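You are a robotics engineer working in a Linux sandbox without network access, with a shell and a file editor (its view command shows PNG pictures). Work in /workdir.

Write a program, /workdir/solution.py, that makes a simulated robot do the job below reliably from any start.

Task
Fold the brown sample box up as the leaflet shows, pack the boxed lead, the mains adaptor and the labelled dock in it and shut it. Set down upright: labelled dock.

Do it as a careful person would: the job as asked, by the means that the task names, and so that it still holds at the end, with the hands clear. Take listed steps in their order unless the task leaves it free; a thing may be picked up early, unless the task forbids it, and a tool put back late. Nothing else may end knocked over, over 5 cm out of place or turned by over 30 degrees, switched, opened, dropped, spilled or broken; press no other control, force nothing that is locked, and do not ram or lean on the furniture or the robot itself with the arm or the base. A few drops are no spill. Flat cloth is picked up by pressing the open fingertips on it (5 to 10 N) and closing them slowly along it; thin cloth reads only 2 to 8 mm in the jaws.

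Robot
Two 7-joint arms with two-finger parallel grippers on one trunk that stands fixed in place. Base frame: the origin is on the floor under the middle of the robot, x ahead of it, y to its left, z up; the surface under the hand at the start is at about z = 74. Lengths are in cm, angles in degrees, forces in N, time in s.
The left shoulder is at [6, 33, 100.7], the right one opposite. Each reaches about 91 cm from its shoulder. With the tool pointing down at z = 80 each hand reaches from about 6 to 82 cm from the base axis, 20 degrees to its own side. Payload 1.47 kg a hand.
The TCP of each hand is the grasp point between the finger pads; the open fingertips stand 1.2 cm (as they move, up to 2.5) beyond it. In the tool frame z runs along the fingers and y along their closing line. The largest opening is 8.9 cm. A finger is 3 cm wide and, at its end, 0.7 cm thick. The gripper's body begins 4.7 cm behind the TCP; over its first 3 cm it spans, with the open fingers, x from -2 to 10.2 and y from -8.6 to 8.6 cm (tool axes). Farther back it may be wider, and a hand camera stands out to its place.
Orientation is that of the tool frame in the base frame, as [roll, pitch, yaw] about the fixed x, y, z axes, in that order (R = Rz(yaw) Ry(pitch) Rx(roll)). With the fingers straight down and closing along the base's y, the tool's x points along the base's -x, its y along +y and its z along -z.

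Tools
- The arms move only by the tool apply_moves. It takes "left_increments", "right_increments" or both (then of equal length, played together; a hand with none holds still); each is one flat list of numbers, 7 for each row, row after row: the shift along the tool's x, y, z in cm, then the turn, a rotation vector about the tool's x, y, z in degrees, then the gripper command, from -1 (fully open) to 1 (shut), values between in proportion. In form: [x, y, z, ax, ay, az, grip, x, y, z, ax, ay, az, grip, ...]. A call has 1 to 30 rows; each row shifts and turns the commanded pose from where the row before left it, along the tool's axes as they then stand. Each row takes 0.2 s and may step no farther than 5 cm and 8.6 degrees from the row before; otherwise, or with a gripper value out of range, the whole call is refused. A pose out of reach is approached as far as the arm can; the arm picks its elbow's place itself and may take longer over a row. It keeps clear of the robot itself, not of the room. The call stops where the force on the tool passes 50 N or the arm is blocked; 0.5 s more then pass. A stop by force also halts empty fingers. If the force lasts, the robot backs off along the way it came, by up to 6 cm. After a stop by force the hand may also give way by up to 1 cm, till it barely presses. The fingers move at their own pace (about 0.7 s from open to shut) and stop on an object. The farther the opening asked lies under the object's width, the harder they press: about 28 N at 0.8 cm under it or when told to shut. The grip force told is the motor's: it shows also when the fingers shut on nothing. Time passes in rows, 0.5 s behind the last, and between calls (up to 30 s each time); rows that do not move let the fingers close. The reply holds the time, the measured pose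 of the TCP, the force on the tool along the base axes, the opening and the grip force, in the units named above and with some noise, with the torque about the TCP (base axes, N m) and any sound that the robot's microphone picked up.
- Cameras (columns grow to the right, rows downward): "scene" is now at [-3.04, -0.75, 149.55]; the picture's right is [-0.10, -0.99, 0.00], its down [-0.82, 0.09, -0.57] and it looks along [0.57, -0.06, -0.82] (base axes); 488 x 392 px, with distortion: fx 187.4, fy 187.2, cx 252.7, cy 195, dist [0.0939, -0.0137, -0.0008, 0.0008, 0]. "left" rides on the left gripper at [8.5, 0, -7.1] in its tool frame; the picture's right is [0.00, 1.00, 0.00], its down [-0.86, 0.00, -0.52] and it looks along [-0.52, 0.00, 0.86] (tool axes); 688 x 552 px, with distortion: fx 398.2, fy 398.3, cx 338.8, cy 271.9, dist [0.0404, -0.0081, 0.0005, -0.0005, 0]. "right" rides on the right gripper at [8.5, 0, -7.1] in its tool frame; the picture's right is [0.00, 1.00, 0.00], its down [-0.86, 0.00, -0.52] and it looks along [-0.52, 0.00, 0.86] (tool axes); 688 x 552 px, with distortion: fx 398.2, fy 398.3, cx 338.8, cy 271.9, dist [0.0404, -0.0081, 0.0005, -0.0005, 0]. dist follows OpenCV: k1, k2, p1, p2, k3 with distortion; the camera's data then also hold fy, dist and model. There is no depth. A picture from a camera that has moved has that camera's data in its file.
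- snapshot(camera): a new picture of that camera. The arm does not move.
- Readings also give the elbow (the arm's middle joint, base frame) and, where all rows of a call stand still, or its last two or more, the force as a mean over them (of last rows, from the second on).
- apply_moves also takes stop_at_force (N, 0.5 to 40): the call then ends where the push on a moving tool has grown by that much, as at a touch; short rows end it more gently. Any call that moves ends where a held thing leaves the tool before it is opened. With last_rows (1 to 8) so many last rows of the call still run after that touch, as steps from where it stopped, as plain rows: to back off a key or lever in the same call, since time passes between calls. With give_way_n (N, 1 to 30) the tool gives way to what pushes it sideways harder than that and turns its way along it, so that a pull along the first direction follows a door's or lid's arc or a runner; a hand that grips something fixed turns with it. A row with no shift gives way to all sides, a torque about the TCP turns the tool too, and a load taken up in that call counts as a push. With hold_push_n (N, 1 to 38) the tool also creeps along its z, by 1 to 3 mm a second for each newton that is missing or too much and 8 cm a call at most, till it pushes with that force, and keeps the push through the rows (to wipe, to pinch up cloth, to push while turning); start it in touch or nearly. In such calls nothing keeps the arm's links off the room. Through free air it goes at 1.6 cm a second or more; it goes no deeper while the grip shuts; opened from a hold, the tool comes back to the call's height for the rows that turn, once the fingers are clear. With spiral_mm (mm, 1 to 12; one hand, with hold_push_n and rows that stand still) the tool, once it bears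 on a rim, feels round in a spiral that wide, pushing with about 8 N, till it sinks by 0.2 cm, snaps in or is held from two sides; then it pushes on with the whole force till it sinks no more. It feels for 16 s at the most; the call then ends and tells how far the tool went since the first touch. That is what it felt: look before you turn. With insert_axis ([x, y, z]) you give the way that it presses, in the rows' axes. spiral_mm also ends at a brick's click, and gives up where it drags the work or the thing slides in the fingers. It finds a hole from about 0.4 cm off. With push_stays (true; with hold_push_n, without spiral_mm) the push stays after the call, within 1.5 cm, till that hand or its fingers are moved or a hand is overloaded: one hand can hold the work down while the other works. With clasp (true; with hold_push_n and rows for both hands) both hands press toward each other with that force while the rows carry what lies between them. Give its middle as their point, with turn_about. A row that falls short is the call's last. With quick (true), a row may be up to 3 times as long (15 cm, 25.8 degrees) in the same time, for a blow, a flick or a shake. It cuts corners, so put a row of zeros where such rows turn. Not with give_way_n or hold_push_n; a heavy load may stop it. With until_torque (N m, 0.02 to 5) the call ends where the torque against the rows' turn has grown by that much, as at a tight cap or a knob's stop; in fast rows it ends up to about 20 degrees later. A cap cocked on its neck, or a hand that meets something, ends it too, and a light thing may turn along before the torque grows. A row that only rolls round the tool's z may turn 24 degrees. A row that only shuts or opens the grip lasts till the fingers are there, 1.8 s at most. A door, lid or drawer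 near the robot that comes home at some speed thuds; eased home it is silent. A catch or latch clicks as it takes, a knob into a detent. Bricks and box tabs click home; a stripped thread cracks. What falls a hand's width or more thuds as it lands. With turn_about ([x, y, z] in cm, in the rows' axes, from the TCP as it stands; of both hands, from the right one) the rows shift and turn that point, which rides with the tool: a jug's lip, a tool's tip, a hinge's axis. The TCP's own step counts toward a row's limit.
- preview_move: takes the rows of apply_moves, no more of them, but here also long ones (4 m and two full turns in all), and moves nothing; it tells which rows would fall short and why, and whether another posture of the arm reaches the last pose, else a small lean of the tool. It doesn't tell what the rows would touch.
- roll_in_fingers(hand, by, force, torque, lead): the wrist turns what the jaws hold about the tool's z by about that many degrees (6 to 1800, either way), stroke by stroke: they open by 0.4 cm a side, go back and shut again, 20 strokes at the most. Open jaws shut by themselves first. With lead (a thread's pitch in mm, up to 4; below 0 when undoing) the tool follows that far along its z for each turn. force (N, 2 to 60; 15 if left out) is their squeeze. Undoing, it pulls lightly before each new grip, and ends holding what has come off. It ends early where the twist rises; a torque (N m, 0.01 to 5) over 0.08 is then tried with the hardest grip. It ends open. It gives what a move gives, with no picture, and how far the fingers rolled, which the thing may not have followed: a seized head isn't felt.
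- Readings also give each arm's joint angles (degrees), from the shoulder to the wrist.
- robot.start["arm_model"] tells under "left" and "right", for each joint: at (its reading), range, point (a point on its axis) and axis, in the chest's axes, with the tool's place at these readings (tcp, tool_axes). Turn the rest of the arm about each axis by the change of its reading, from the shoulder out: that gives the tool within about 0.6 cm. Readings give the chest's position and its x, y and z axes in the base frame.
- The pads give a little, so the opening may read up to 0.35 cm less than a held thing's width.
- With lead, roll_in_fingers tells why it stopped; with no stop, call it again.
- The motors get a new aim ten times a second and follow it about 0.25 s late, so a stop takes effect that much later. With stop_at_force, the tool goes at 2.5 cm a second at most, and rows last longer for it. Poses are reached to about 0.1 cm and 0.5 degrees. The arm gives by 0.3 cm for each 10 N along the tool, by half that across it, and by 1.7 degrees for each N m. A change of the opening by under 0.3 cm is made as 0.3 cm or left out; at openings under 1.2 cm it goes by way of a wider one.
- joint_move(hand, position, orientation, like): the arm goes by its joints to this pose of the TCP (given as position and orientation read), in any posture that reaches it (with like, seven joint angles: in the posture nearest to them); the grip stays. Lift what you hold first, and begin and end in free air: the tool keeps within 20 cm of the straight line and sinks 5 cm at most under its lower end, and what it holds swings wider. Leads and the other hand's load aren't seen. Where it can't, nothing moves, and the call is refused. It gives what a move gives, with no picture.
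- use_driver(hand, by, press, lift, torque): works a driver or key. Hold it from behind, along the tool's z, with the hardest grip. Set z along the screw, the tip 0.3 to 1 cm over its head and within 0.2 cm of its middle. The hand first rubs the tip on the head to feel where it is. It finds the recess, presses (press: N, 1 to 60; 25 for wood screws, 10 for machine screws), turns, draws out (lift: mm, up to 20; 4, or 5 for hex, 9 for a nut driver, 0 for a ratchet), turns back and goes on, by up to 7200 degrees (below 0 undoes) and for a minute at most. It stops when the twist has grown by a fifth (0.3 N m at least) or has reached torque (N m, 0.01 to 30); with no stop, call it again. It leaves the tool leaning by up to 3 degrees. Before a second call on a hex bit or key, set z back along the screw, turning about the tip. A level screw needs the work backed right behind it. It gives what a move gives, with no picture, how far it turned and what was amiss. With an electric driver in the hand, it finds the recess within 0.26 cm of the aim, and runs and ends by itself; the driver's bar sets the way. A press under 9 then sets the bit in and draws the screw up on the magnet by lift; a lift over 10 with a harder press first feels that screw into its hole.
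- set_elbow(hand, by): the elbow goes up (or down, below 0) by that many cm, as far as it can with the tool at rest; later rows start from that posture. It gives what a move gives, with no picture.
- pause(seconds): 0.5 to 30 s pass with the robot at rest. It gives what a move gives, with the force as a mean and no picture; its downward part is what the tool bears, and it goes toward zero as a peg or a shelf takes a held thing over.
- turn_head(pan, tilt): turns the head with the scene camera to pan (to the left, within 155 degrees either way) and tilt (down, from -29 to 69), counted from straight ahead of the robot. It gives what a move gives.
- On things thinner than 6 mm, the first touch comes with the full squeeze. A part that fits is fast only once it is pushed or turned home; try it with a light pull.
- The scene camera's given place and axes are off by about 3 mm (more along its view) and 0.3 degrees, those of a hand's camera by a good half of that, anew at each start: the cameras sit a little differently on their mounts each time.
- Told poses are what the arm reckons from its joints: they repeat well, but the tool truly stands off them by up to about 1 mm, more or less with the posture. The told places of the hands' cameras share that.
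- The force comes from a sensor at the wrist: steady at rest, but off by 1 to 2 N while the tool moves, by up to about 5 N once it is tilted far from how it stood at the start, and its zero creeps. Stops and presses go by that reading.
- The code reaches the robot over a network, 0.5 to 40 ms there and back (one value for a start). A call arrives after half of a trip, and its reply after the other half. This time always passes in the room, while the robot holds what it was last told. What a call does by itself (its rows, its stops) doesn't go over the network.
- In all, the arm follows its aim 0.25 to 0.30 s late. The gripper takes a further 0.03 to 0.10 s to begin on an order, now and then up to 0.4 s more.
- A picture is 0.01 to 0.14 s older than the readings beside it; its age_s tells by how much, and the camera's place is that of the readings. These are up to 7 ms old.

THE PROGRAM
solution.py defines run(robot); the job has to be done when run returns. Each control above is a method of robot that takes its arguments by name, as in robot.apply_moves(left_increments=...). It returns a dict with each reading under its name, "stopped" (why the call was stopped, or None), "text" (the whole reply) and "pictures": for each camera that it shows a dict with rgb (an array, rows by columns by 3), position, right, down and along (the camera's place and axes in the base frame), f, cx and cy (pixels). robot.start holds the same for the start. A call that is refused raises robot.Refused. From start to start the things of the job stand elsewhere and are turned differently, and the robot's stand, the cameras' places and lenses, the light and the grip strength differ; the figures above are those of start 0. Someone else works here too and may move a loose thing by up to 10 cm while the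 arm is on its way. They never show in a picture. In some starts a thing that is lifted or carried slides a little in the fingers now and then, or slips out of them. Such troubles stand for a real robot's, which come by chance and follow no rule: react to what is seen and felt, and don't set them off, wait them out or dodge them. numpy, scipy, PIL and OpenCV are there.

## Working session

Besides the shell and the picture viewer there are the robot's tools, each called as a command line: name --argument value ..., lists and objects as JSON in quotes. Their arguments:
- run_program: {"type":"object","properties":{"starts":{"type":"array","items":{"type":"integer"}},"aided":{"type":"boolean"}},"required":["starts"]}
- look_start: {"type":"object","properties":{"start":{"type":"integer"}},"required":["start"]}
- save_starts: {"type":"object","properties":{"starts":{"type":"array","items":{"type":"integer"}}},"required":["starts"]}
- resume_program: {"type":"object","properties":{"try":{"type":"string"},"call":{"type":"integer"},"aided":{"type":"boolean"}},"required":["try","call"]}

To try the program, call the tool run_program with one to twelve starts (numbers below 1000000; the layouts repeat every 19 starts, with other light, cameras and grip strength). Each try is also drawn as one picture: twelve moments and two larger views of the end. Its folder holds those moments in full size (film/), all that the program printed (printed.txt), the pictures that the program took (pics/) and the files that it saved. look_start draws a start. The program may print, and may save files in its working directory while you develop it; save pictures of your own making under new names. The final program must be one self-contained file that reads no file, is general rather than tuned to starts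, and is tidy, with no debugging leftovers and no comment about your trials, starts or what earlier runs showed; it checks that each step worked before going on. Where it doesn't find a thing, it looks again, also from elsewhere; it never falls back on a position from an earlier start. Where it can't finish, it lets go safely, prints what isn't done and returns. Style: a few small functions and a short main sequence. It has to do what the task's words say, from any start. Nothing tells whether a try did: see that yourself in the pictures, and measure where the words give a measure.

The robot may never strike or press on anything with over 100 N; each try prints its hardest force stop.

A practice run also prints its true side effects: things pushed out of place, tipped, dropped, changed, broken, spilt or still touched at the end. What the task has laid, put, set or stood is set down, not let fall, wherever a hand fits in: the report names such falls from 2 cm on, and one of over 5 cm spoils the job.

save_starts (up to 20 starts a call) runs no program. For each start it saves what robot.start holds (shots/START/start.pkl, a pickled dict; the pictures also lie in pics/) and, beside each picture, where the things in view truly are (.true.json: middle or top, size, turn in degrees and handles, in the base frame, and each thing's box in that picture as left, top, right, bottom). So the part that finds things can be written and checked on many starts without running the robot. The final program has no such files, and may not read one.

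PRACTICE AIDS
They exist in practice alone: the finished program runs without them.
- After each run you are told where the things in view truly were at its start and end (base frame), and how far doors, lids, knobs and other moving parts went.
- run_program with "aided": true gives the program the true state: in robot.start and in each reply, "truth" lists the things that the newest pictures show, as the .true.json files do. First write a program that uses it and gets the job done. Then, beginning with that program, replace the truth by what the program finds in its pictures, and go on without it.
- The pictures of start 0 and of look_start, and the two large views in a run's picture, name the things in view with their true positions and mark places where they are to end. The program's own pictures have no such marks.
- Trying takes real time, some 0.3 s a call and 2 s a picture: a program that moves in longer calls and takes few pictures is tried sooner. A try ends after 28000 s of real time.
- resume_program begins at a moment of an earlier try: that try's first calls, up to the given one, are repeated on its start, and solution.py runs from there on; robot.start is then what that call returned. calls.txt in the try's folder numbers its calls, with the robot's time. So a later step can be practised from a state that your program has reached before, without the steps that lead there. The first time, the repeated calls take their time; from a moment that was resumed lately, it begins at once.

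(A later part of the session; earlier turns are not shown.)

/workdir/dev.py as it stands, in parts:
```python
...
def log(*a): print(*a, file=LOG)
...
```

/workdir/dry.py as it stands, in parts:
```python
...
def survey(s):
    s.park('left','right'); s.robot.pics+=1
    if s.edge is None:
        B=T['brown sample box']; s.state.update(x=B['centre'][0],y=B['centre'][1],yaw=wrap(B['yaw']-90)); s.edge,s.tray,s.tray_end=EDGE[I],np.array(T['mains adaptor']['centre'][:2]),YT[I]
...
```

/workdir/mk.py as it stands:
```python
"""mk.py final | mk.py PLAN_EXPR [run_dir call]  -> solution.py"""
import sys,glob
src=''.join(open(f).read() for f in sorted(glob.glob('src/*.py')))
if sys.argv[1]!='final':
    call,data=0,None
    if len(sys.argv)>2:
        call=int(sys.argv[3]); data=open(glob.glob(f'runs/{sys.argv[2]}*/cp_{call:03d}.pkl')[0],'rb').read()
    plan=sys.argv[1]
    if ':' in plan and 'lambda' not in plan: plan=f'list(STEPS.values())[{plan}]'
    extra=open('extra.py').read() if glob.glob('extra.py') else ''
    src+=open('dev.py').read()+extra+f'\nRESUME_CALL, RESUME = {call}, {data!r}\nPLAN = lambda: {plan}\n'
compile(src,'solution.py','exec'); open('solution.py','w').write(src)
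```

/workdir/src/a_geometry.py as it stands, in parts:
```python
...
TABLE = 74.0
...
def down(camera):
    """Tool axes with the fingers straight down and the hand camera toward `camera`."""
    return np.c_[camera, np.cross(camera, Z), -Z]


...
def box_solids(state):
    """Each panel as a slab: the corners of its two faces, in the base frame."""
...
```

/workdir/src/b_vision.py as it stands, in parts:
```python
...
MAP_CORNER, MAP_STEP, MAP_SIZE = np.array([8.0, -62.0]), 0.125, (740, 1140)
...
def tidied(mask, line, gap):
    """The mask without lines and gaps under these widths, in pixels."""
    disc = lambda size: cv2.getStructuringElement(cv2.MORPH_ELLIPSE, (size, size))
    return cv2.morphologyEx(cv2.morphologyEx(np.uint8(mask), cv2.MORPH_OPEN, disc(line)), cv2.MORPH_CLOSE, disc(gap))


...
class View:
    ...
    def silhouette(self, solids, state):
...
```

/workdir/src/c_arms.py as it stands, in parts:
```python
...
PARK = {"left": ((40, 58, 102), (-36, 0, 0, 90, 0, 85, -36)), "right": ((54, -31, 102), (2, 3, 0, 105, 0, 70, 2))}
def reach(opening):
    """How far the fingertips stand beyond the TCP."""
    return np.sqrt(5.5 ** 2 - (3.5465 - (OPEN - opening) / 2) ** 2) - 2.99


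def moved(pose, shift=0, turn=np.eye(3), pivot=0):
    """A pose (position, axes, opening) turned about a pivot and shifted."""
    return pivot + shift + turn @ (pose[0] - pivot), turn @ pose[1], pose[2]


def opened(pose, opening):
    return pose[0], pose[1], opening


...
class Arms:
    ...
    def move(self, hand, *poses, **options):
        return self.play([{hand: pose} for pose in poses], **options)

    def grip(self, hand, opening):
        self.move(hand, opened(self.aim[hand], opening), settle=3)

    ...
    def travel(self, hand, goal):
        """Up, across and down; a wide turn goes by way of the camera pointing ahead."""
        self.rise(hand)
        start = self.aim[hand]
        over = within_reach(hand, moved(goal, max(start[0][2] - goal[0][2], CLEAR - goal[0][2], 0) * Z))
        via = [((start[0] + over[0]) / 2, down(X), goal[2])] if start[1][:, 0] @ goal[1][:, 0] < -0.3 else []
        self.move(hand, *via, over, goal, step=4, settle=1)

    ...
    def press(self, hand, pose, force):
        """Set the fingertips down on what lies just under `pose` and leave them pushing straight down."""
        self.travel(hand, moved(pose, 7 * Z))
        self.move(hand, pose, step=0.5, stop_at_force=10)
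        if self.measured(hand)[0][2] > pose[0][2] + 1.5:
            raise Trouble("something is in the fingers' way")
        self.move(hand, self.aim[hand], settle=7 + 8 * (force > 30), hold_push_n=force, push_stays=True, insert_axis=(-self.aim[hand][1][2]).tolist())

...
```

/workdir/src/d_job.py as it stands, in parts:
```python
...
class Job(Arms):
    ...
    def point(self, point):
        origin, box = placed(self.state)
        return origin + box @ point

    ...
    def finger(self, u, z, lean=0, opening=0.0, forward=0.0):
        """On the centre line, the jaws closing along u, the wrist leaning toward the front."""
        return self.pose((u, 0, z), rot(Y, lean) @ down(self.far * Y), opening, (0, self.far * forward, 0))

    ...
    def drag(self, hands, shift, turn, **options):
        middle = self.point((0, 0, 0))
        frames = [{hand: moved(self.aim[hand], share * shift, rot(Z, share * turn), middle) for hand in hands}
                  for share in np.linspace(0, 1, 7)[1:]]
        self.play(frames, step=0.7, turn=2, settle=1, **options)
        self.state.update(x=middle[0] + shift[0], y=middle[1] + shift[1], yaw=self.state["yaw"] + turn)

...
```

```bash
cd /workdir; ls runs | tail -30; ls runs/057_start6 runs/057_start6/pics runs/057_start9/pics 2>/dev/null; cat lg.sh
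```

```text
050_start18
051_start10
052_start10
053_start10
054_start1
054_start13
054_start15
054_start16
054_start17
054_start18
054_start4
054_start8
055_start0
055_start10
055_start11
055_start12
055_start16
055_start2
055_start4
055_start5
056_start25
056_start28
056_start44
056_start6
056_start66
057_start24
057_start44
057_start5
057_start6
057_start66
runs/057_start6:
calls.txt
cp_000.pkl
cp_028.pkl
film
film.png
fit_004.pkl
log.txt
pics
printed.txt
solution.py

runs/057_start6/pics:
000_left.json
000_left.png
000_right.json
000_right.png
000_scene.json
000_scene.png
005_scene.json
005_scene.png
006_scene.json
006_scene.png
016_left.json
016_left.png
031_left.json
031_left.png
034_scene.json
034_scene.png
036_scene.json
036_scene.png
037_scene.json
037_scene.png
#!/bin/bash
# lg.sh run from to
awk -v a=$2 -v b=$3 '{n=$1+0; if ($1 ~ /^[0-9]+$/) cur=n; if (cur>=a && cur<=b) print}' runs/$1*/log.txt | sed -e 's/  */ /g; s/\[ /[/g; s/ \]/]/g; s/apply //' | cut -c1-${4:-230}
```

```bash
cd /workdir; cat > mon.py <<'E'
import sys
from PIL import Image
out=sys.argv[1]; cols=int(sys.argv[2]); ims=[]
for a in sys.argv[3:]:
    p,*c=a.split('@'); im=Image.open(p).convert('RGB')
    if c:
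        l,t,r,b,s=map(float,c[0].split(',')); im=im.crop((l,t,r,b)); im=im.resize((int(im.width*s),int(im.height*s)),Image.LANCZOS)
    ims.append(im)
w=max(i.width for i in ims); h=max(i.height for i in ims)
M=Image.new('RGB',(w*cols,h*((len(ims)+cols-1)//cols)))
for k,i in enumerate(ims): M.paste(i,(w*(k%cols),h*(k//cols)))
M.save(out)
E
ls runs/057_start44/pics runs/057_start66/pics | grep left.png
python3 mon.py v.png 2 runs/057_start6/pics/016_left.png runs/057_start6/pics/031_left.png runs/057_start44/pics/01*_left.png runs/057_start44/pics/0[23]*_left.png; ./lg.sh 057_start6 0 40 200
```

```text
000_left.png
016_left.png
030_left.png
000_left.png
016_left.png
031_left.png
== CP 0 STEP shirt_test
1 3s joint swing<park<survey l[40. 58.1 102.] F[0.1 -0.2 0.] w8.9/0 q[-34 -11 -2 120 0 71 -36] e[5.6 33. 130.5] 
2 7s joint swing<park<survey r[54. -31. 102.] F[-0.3 0. 0.3] w8.9/0 q[23 0 -20 108 0 72 2] e[11.4 -32.7 130.] 
3 8s turn_ survey<shirt_test 
4 8s snaps scene view<dev_view<survey 
 FIT 162cm 0.0s (48.8,29.2,-121.6) err(-0.0,-0.1,-0.6) tilt 0/0
5 8s snaps scene view<dev_view<shirt_test 
covered 64.078125 [69.5 57.2] d [-0.6 -0.8] front [67.7 54.7] depth 5.855972225077068 width 14.074466949029773
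6 15s travel<shirt_test l[69.2 56.8 85.2] F[0. -0.1 0.1] w8.9/0 q[-30 49 16 65 -14 68 -140] e[28.8 44.6 115.9] {li=1 fl=-2} 
7 17s grip<shirt_test r[54. -31. 102.] F[-0.3 0.2 0.3] w0.0/23 
8 21s travel<shirt_test r[42.3 18.8 78.5] F[-0.4 0.2 0.4] w0.0/23 q[53 40 2 93 -1 41 87] e[19.5 -14.7 119.9] 
9 24s shirt_test r[42.4 18.9 76.7] F[-3. -4.7 12.5] w0.0/22 
10 28s shirt_test l[69.2 56.8 78.3] F[-0.3 -0.3 3.8] w8.9/0 {fl=-4 t-shirt[72.4 61.7 77.5 0. 0.]} STOP stopped in row 17 (left hand): the force on the tool changed by as much as was asked; the command
11 31s shirt_test l[69.1 56.9 80.] F[-1.5 0.5 3.5] w1.5/28 
12 31s snaps left view<dev_view<shirt_test 
13 33s shirt_test l[71.1 59.6 79.8] F[-1.2 -1.5 1.6] w1.4/27 {t-shirt[73.9 63.5 77.5 0. 0.]} 
14 35s shirt_test l[69.1 56.8 79.8] F[0.9 1.5 1.3] w1.4/27 r[40.5 16.1 76.8] F[0. 1. 2.8] w0.0/22 {box[47.7 27.8 74.2 -31. 0.] t-shirt[72.6 61.8 77.5 0. 0.]} 
15 37s shirt_test l[71.2 59.6 79.7] F[-1.1 -1.9 1.1] w1.4/26 {fl=-2 t-shirt[73.7 63.2 77.4 0. 0.]} 
16 39s shirt_test l[69.1 56.8 79.8] F[0.7 0.9 1.] w1.4/26 r[38.5 13.2 76.8] F[1. 1.7 3.4] w0.0/22 {box[47. 26.8 74.2 -31. 0.] t-shirt[72.5 61.7 77.4 0. 0.]} 
17 41s shirt_test l[71.1 59.6 79.8] F[-1.2 -2.4 1.1] w1.4/27 {t-shirt[73.4 63. 77.4 0. 0.]} 
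18 43s shirt_test l[69.2 56.8 79.8] F[0.4 0.8 0.3] w1.4/26 r[36.5 10.4 76.8] F[0.7 1.9 3.7] w0.0/22 {box[46.6 26.1 74.2 -31. 0.] t-shirt[72.3 61.6 77.4 0. 0.]} 
19 45s shirt_test l[71.1 59.5 79.8] F[-1.4 -2.5 1.2] w1.4/26 {t-shirt[73.2 62.8 77.4 0. 0.]} 
20 46s shirt_test l[69.2 56.8 79.7] F[0.5 0.8 0.2] w1.4/26 r[34.5 7.6 76.8] F[1.2 1.6 4.7] w0.0/22 {box[46.1 25.5 74.2 -31. 0.] t-shirt[72.2 61.5 77.4 0. 0.]} 
21 48s shirt_test l[71.1 59.5 79.7] F[-1.8 -2.8 0.9] w1.4/26 {t-shirt[73. 62.7 77.4 0. 0.]} 
22 50s shirt_test l[69.1 56.8 79.7] F[0.6 1.1 0.6] w1.4/26 r[32.5 4.7 76.5] F[-0.2 0.2 0.2] w0.0/22 {t-shirt[72.2 61.7 77.4 0. 0.]} 
23 50s snaps left view<dev_view<shirt_test 
24 52s grip<shirt_test l[69.1 56.8 79.7] F[0.2 0.4 0.1] w4.0/0 
25 54s rise<end<shirt_test l[69.1 56.7 91.9] F[0. 0.2 0.1] w4.0/0 
26 54s snaps scene view<dev_view<end 
27 56s turn_ end<shirt_test 
28 56s snaps scene view<dev_view<end 
## DONE
== CP 28 END
29 56s snaps scene view<dev_view 
## t=56 calls=29 (48.8,29.2,-121.6) err(2.3,3.3,-1.6) tilt 0/0 fl=0/-2
== CP 0 STEP shirt_test
1 3s joint swing<park<survey l[39.9 58. 102.] F[0.2 0.1 0.2] w8.9/0 q[-34 -11 -2 120 0 71 -36] e[5.6 32.9 130.5] {s-=1} 
2 7s joint swing<park<survey r[54. -31. 102.] F[0.2 -0.4 0.] w8.9/0 q[22 1 -20 108 0 72 2] e[11.5 -32.7 130.] 
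3 8s turn_ survey<shirt_test 
4 8s snaps scene view<dev_view<survey 
 FIT 118cm 0.0s (50.8,34.3,-102.4) err(-0.1,0.5,0.6) tilt 0/1
5 8s snaps scene view<dev_view<shirt_test 
covered 67.703125 [68.3 60.] d [-0.5 -0.9] front [65.5 54.9] depth 12.736216799602744 width 12.618362753790752
6 14s travel<shirt_test l[66.7 57. 85.1] F[-0.1 -0.2 0.5] w8.9/0 q[-32 44 16 74 -13 64 -133] e[27. 44.7 118.3] {w+=-2 e-+=2 box[58. 29.5 74.6 -25. 2.] t-shirt[80.4 57.2 77.5 0. 0.]} 
7 16s grip<shirt_test r[54. -31. 102.] F[0.1 -0. -0.2] w0.0/23 {w-=1} 
8 21s travel<shirt_test r[48.2 22.2 78.4] F[-0.2 -0.5 0.] w0.0/23 q[52 53 0 70 3 52 62] e[22.4 -12.1 114.2] {e+-=1} 
9 24s shirt_test r[48.3 22.4 76.7] F[-2.1 -3.4 9.9] w0.0/22 {fr=2 ba=-1 li=-1 e++=2 e+-=2} 
10 28s shirt_test l[66.8 57. 77.] F[-0.6 0.4 2.4] w8.9/0 {fr=1 t-shirt[81. 56.3 77.3 0. 0.]} STOP stopped in row 18 (left hand): the force on the tool changed by as much as was asked; the commanded po
11 31s shirt_test l[66.6 57. 78.3] F[0.5 -0.5 1.5] w0.2/28 {ba=-0 t-shirt[80.4 56.5 77.2 0. 0.]} 
12 31s snaps left view<dev_view<shirt_test 
13 33s shirt_test l[68.3 60.1 78.4] F[-0.4 -0.8 0.7] w0.2/28 {t-shirt[80.7 57. 77.3 0. 0.]} 
14 35s shirt_test l[66.8 56.8 78.4] F[1.9 -1.6 0.5] w0.2/28 r[46.8 19.3 76.8] F[-0.8 -2.5 5.9] w0.0/23 {fr=2 box[59.8 23.7 74.6 -46. 3.] t-shirt[83.7 49.9 77. 0. 0.]} 
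15 38s shirt_test l[68.2 60.1 78.3] F[1.2 -1.7 0.1] w0.2/28 {fr=1 li=0 box[59.2 23.8 74.4 -44. 1.] t-shirt[83.9 51.2 76.9 0. 0.]} 
16 39s shirt_test l[66.7 56.9 78.4] F[2.1 -2.4 0.] w0.2/27 r[45.1 16.2 76.8] F[-0.4 0.1 3.9] w0.0/23 {box[58.4 21.3 74.3 -45. 1.] t-shirt[83.4 49.1 76.7 0. 0.]} 
17 41s shirt_test l[68.3 60. 78.4] F[0.2 -1.1 0.5] w0.2/28 {box[58.1 22.3 74.3 -42. 1.] t-shirt[83.2 50.5 76.8 0. 0.]} 
18 43s shirt_test l[66.7 56.8 78.3] F[2.2 -2.3 0.5] w0.2/28 r[43.5 13.2 76.8] F[-0.5 -0.8 5.8] w0.0/23 {e++=1 box[58. 19.8 74.4 -44. 1.] t-shirt[83.2 48.6 76.7 0. 0.]} 
19 45s shirt_test l[68.3 60. 78.3] F[0.8 -1.5 0.5] w0.2/28 {fl=-1 box[57.8 20.7 74.4 -41. 1.] t-shirt[83.1 49.9 76.7 0. 0.]} 
20 47s shirt_test l[66.7 57. 78.3] F[0.2 0.1 0.6] w0.2/28 r[41.8 10.2 76.8] F[1. 1.4 4.2] w0.0/22 {box[56.7 19.1 74.3 -40. 1.] t-shirt[82.3 49.1 76.5 0. 0.]} 
21 49s shirt_test l[68.2 60. 78.3] F[0.2 -1.4 0.1] w0.2/28 {t-shirt[82.4 49.9 76.6 0. 0.]} 
22 50s shirt_test l[66.6 56.9 78.3] F[0.8 -0.9 0.5] w0.2/28 r[40.2 7.1 76.8] F[1.7 1.9 4.5] w0.0/22 {box[56.5 17.7 74.4 -40. 1.] t-shirt[82.3 48.5 76.6 0. 0.]} 
23 50s snaps left view<dev_view<shirt_test 
24 52s grip<shirt_test l[66.6 56.9 78.3] F[0.3 -0.3 0.2] w4.0/0 
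25 54s rise<end<shirt_test l[66.7 56.8 91.9] F[0.1 0.2 0.] w4.0/0 
26 54s snaps scene view<dev_view<end 
27 56s turn_ end<shirt_test 
28 56s snaps scene view<dev_view<end 
## DONE
== CP 28 END
29 56s snaps scene view<dev_view 
## t=56 calls=29 (50.8,34.3,-102.4) err(-5.6,16.6,27.6) tilt 0/1 w+=0/-2 e-+=0/3
```

View /workdir/v.png

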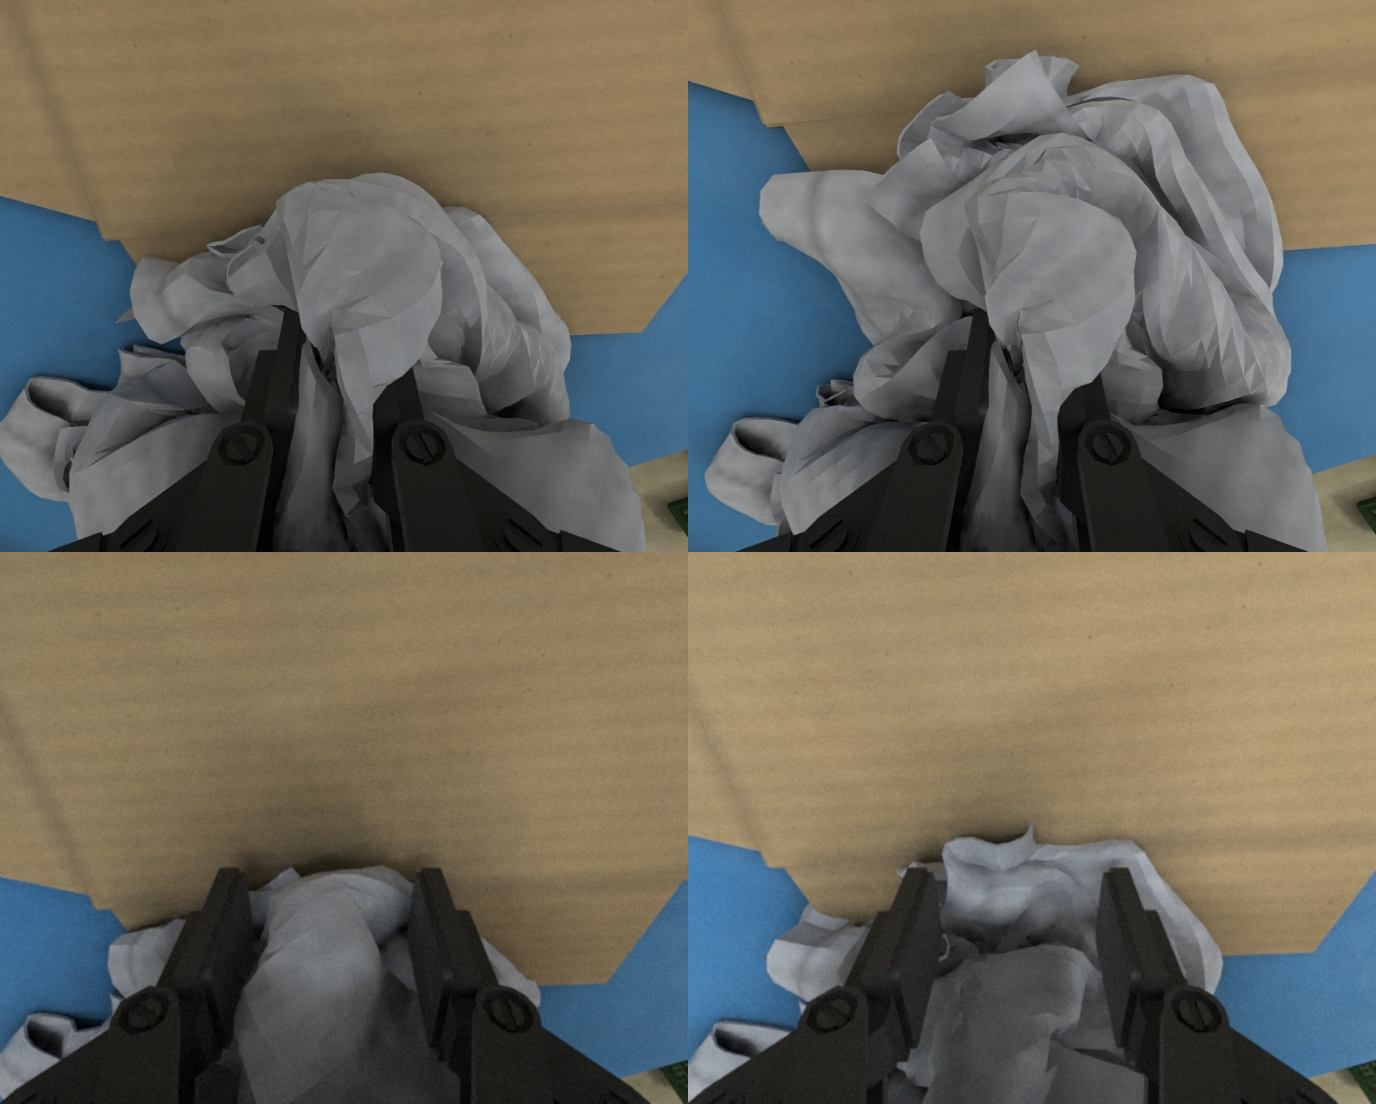

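```bash
cd /workdir; cat > extra.py <<'E'

def shirt_test(job):
    n = int(os.getcwd().split("start")[-1])
    job.survey()
    view = job.view("scene"); state = job.state
    card = view.silhouette(box_solids(state), state)
    covered = tidied(card * (view.mask["cool"] > view.mask["mat"]), 19, 1)
    covered[:, :int((40 - MAP_CORNER[0]) / MAP_STEP)] = 0
    pts = np.argwhere(covered)[:, ::-1] * MAP_STEP + MAP_CORNER
    mid = pts.mean(0); grip = job.point((12, 0, 0))[:2]
    d = (grip - mid) / np.linalg.norm(grip - mid)
    front = mid + d * ((pts - mid) @ d).max()
    depth = np.ptp(pts @ d)
    log("covered", len(pts) * MAP_STEP ** 2, mid, "d", d, "front", front, "depth", depth, "width", np.ptp(pts @ (d[1], -d[0])))
    D = np.r_[d, 0]
    kind = {6: "side", 25: "broad", 44: "gather", 9: "side", 28: "broad", 47: "gather"}[n]
    w = {"side": 4.5, "broad": 0.0, "gather": 8.5}[kind]
    camera = np.cross(D, Z) if kind == "broad" else D
    log("camera", camera)
    at = lambda s, z, w: (np.array([*(front + s * d), TABLE + z + reach(w)]), down(camera), w)
    job.press("right", job.finger(12, 0.8, 6), 30)
    job.travel("left", at(3, 5, w))
    job.move("left", at(3, 1.0, w), step=0.5, stop_at_force=4)
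    job.move("left", job.aim["left"], settle=3, hold_push_n=4)
    job.view("left")
    def rake(length):
        job.move("left", moved(job.aim["left"], -length * D), step=0.4, settle=1, hold_push_n=4)
    rake(3.0)
    cycles = 1 if n % 19 == 6 else 3
    for k in range(cycles):
        rake(2.0)
        if kind == "gather" and k == 0:
            job.move("left", *[opened(job.aim["left"], x) for x in (7, 5.5, 4, 2.5, 1, 0, 0, 0)], hold_push_n=4)
        rake(2.0)
        job.drag(PARK, 4 * D, 0, hold_push_n=8)
        job.move("right", job.aim["right"], settle=5, hold_push_n=30, push_stays=True)
    rake(2.0); rake(2.0)
    job.view("left")
    job.move("left", moved(job.aim["left"], 0.3 * Z))
    job.drag(["right"], 5 * D, 0, hold_push_n=30, push_stays=True)
    job.view("left")
    if kind == "gather": job.grip("left", 4)
    job.move("left", moved(job.aim["left"], 2 * D + 4 * Z), moved(job.aim["left"], 5 * D + 15 * Z))
    job.view("left")
    job.drag(["right"], 4 * D, 0, hold_push_n=15)
    job.view("left")
E
python3 mk.py '[shirt_test]'; cat dry.py | head -60
```

```text
"""kinematic dry run of the real program on all layouts: reach + code errors"""
import sys,glob,json,pickle
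exec(''.join(open(f).read() for f in sorted(glob.glob('src/*.py'))))
Rot=Rotation
def unit(v): v=np.array(v,float); return v/np.linalg.norm(v)
exec(open('kin.py').read())
np.set_printoptions(precision=1,suppress=True,linewidth=200)
EDGE=dict(zip(range(19),[30,25,25,30,20,20,19,30,20,19,40,40,24,20,30,30,29,25,20]))
YT=dict(zip(range(19),[-18,-17,-22,-27,-19,-16,-12,-13,-22,-8,-16,-17,-16,-15,-11,-13,-14,-24,-15]))
class Fake:
    class Refused(Exception): pass
    def __init__(s,i):
        s.start=pickle.load(open(f'shots/{i}/start.pkl','rb')); s.K={h:Kin(s.start,h) for h in PARK}; s.t=0; s.bad={}; s.calls=0; s.pics=0
        s.q={h:np.radians(s.start[h+'_joint angles']) for h in PARK}; s.w={h:OPEN for h in PARK}
        s.P={h:(np.array(s.start[h+'_position']),Rot.from_euler('xyz',s.start[h+'_orientation'],degrees=True).as_matrix()) for h in PARK}
    def reply(s,dt=0):
        s.t+=dt; s.calls+=1; r={'stopped':None,'text':''}
        for h in PARK: r.update({h+'_position':s.P[h][0],h+'_orientation':Rot.from_matrix(s.P[h][1]).as_euler('xyz',degrees=True),h+'_force':[0,0,0],h+'_opening':max(s.w[h],0.9 if s.w[h]>0.2 else 0),h+'_finger_force':20})
        return r
    def note(s,h,e):
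        if e>0.3:
            f=sys._getframe(); n=[]
            while f: n.append(f"{f.f_code.co_name}"); f=f.f_back
            k=h[0]+':'+'<'.join(x for x in n[3:] if x not in('play','move','insist','action','run','<module>','<lambda>'))
            if e>s.bad.get(k,(0,))[0]: s.bad[k]=(round(e,1),s.P[h][0].round(0),np.degrees(s.q[h]).round(0))
    def apply_moves(s,**k):
        for h in PARK:
            if h+'_increments' not in k: continue
            rows=np.reshape(k[h+'_increments'],(-1,7)); assert len(rows)<=30
            for j,r in enumerate(rows):
                assert np.linalg.norm(r[:3])<=5 and np.linalg.norm(r[3:6])<=8.6,r
                p,R=s.P[h]; s.P[h]=(p+R@r[:3],R@Rot.from_rotvec(r[3:6],degrees=True).as_matrix()); s.w[h]=(1-r[6])*OPEN/2
                if j%4==3 or j==len(rows)-1:
                    s.q[h],e=s.K[h].ik(*s.P[h],s.q[h],pull=0.05,n=12); s.note(h,e)
        return s.reply(0.2*len(rows)+0.5)
    def joint_move(s,hand,position,orientation,like):
        s.P[hand]=(np.array(position,float),Rot.from_euler('xyz',orientation,degrees=True).as_matrix()); s.q[hand],e=s.K[hand].ik(*s.P[hand],np.radians(like))
        if VERB: print(hand,np.degrees(s.q[hand]),e)
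        return s.reply(3)
    def pause(s,seconds): return s.reply(seconds)
    def turn_head(s,**k): return s.reply(0.5)
VERB=0; PINCH,DWELL=0.7,0
def view(s,c): s.robot.pics+=1
Job.view=view
def fits(s,*v,free=()): return True
Job.fits=fits
def survey(s):
    s.park('left','right'); s.robot.pics+=1
    if s.edge is None:
        B=T['brown sample box']; s.state.update(x=B['centre'][0],y=B['centre'][1],yaw=wrap(B['yaw']-90)); s.edge,s.tray,s.tray_end=EDGE[I],np.array(T['mains adaptor']['centre'][:2]),YT[I]
Job.survey=survey
def after(obj,name,fn):
    f=getattr(obj,name) if obj else globals()[name]
    def g(*a,**k): r=f(*a,**k); fn(*a); return r
    g.__code__=g.__code__.replace(co_name='<lambda>')
    setattr(obj,name,g) if obj else globals().__setitem__(name,g)
after(Panel,'fold',lambda p,top:p.job.state.update({k:(58 if k=='flap' else 90) for k in list(p.job.shapes[0])[:1]}))
def bumped(j,h,*p):
    if j.shapes and len(j.shapes[0])==1 and list(j.shapes[0])[0][0]=='ear' and abs(p[-1][2]-2)<.01: j.state.update(j.shapes[0])
after(Panel,'sweep',lambda p,top:top==80 and p.job.state.update(front=52,top=31,inner=55))
```

```bash
cd /workdir; sed -i 's/camera = np.cross(D, Z) if/camera = np.cross(Z, D) if/' extra.py; python3 mk.py '[shirt_test]'
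```

```text
(no output)
```

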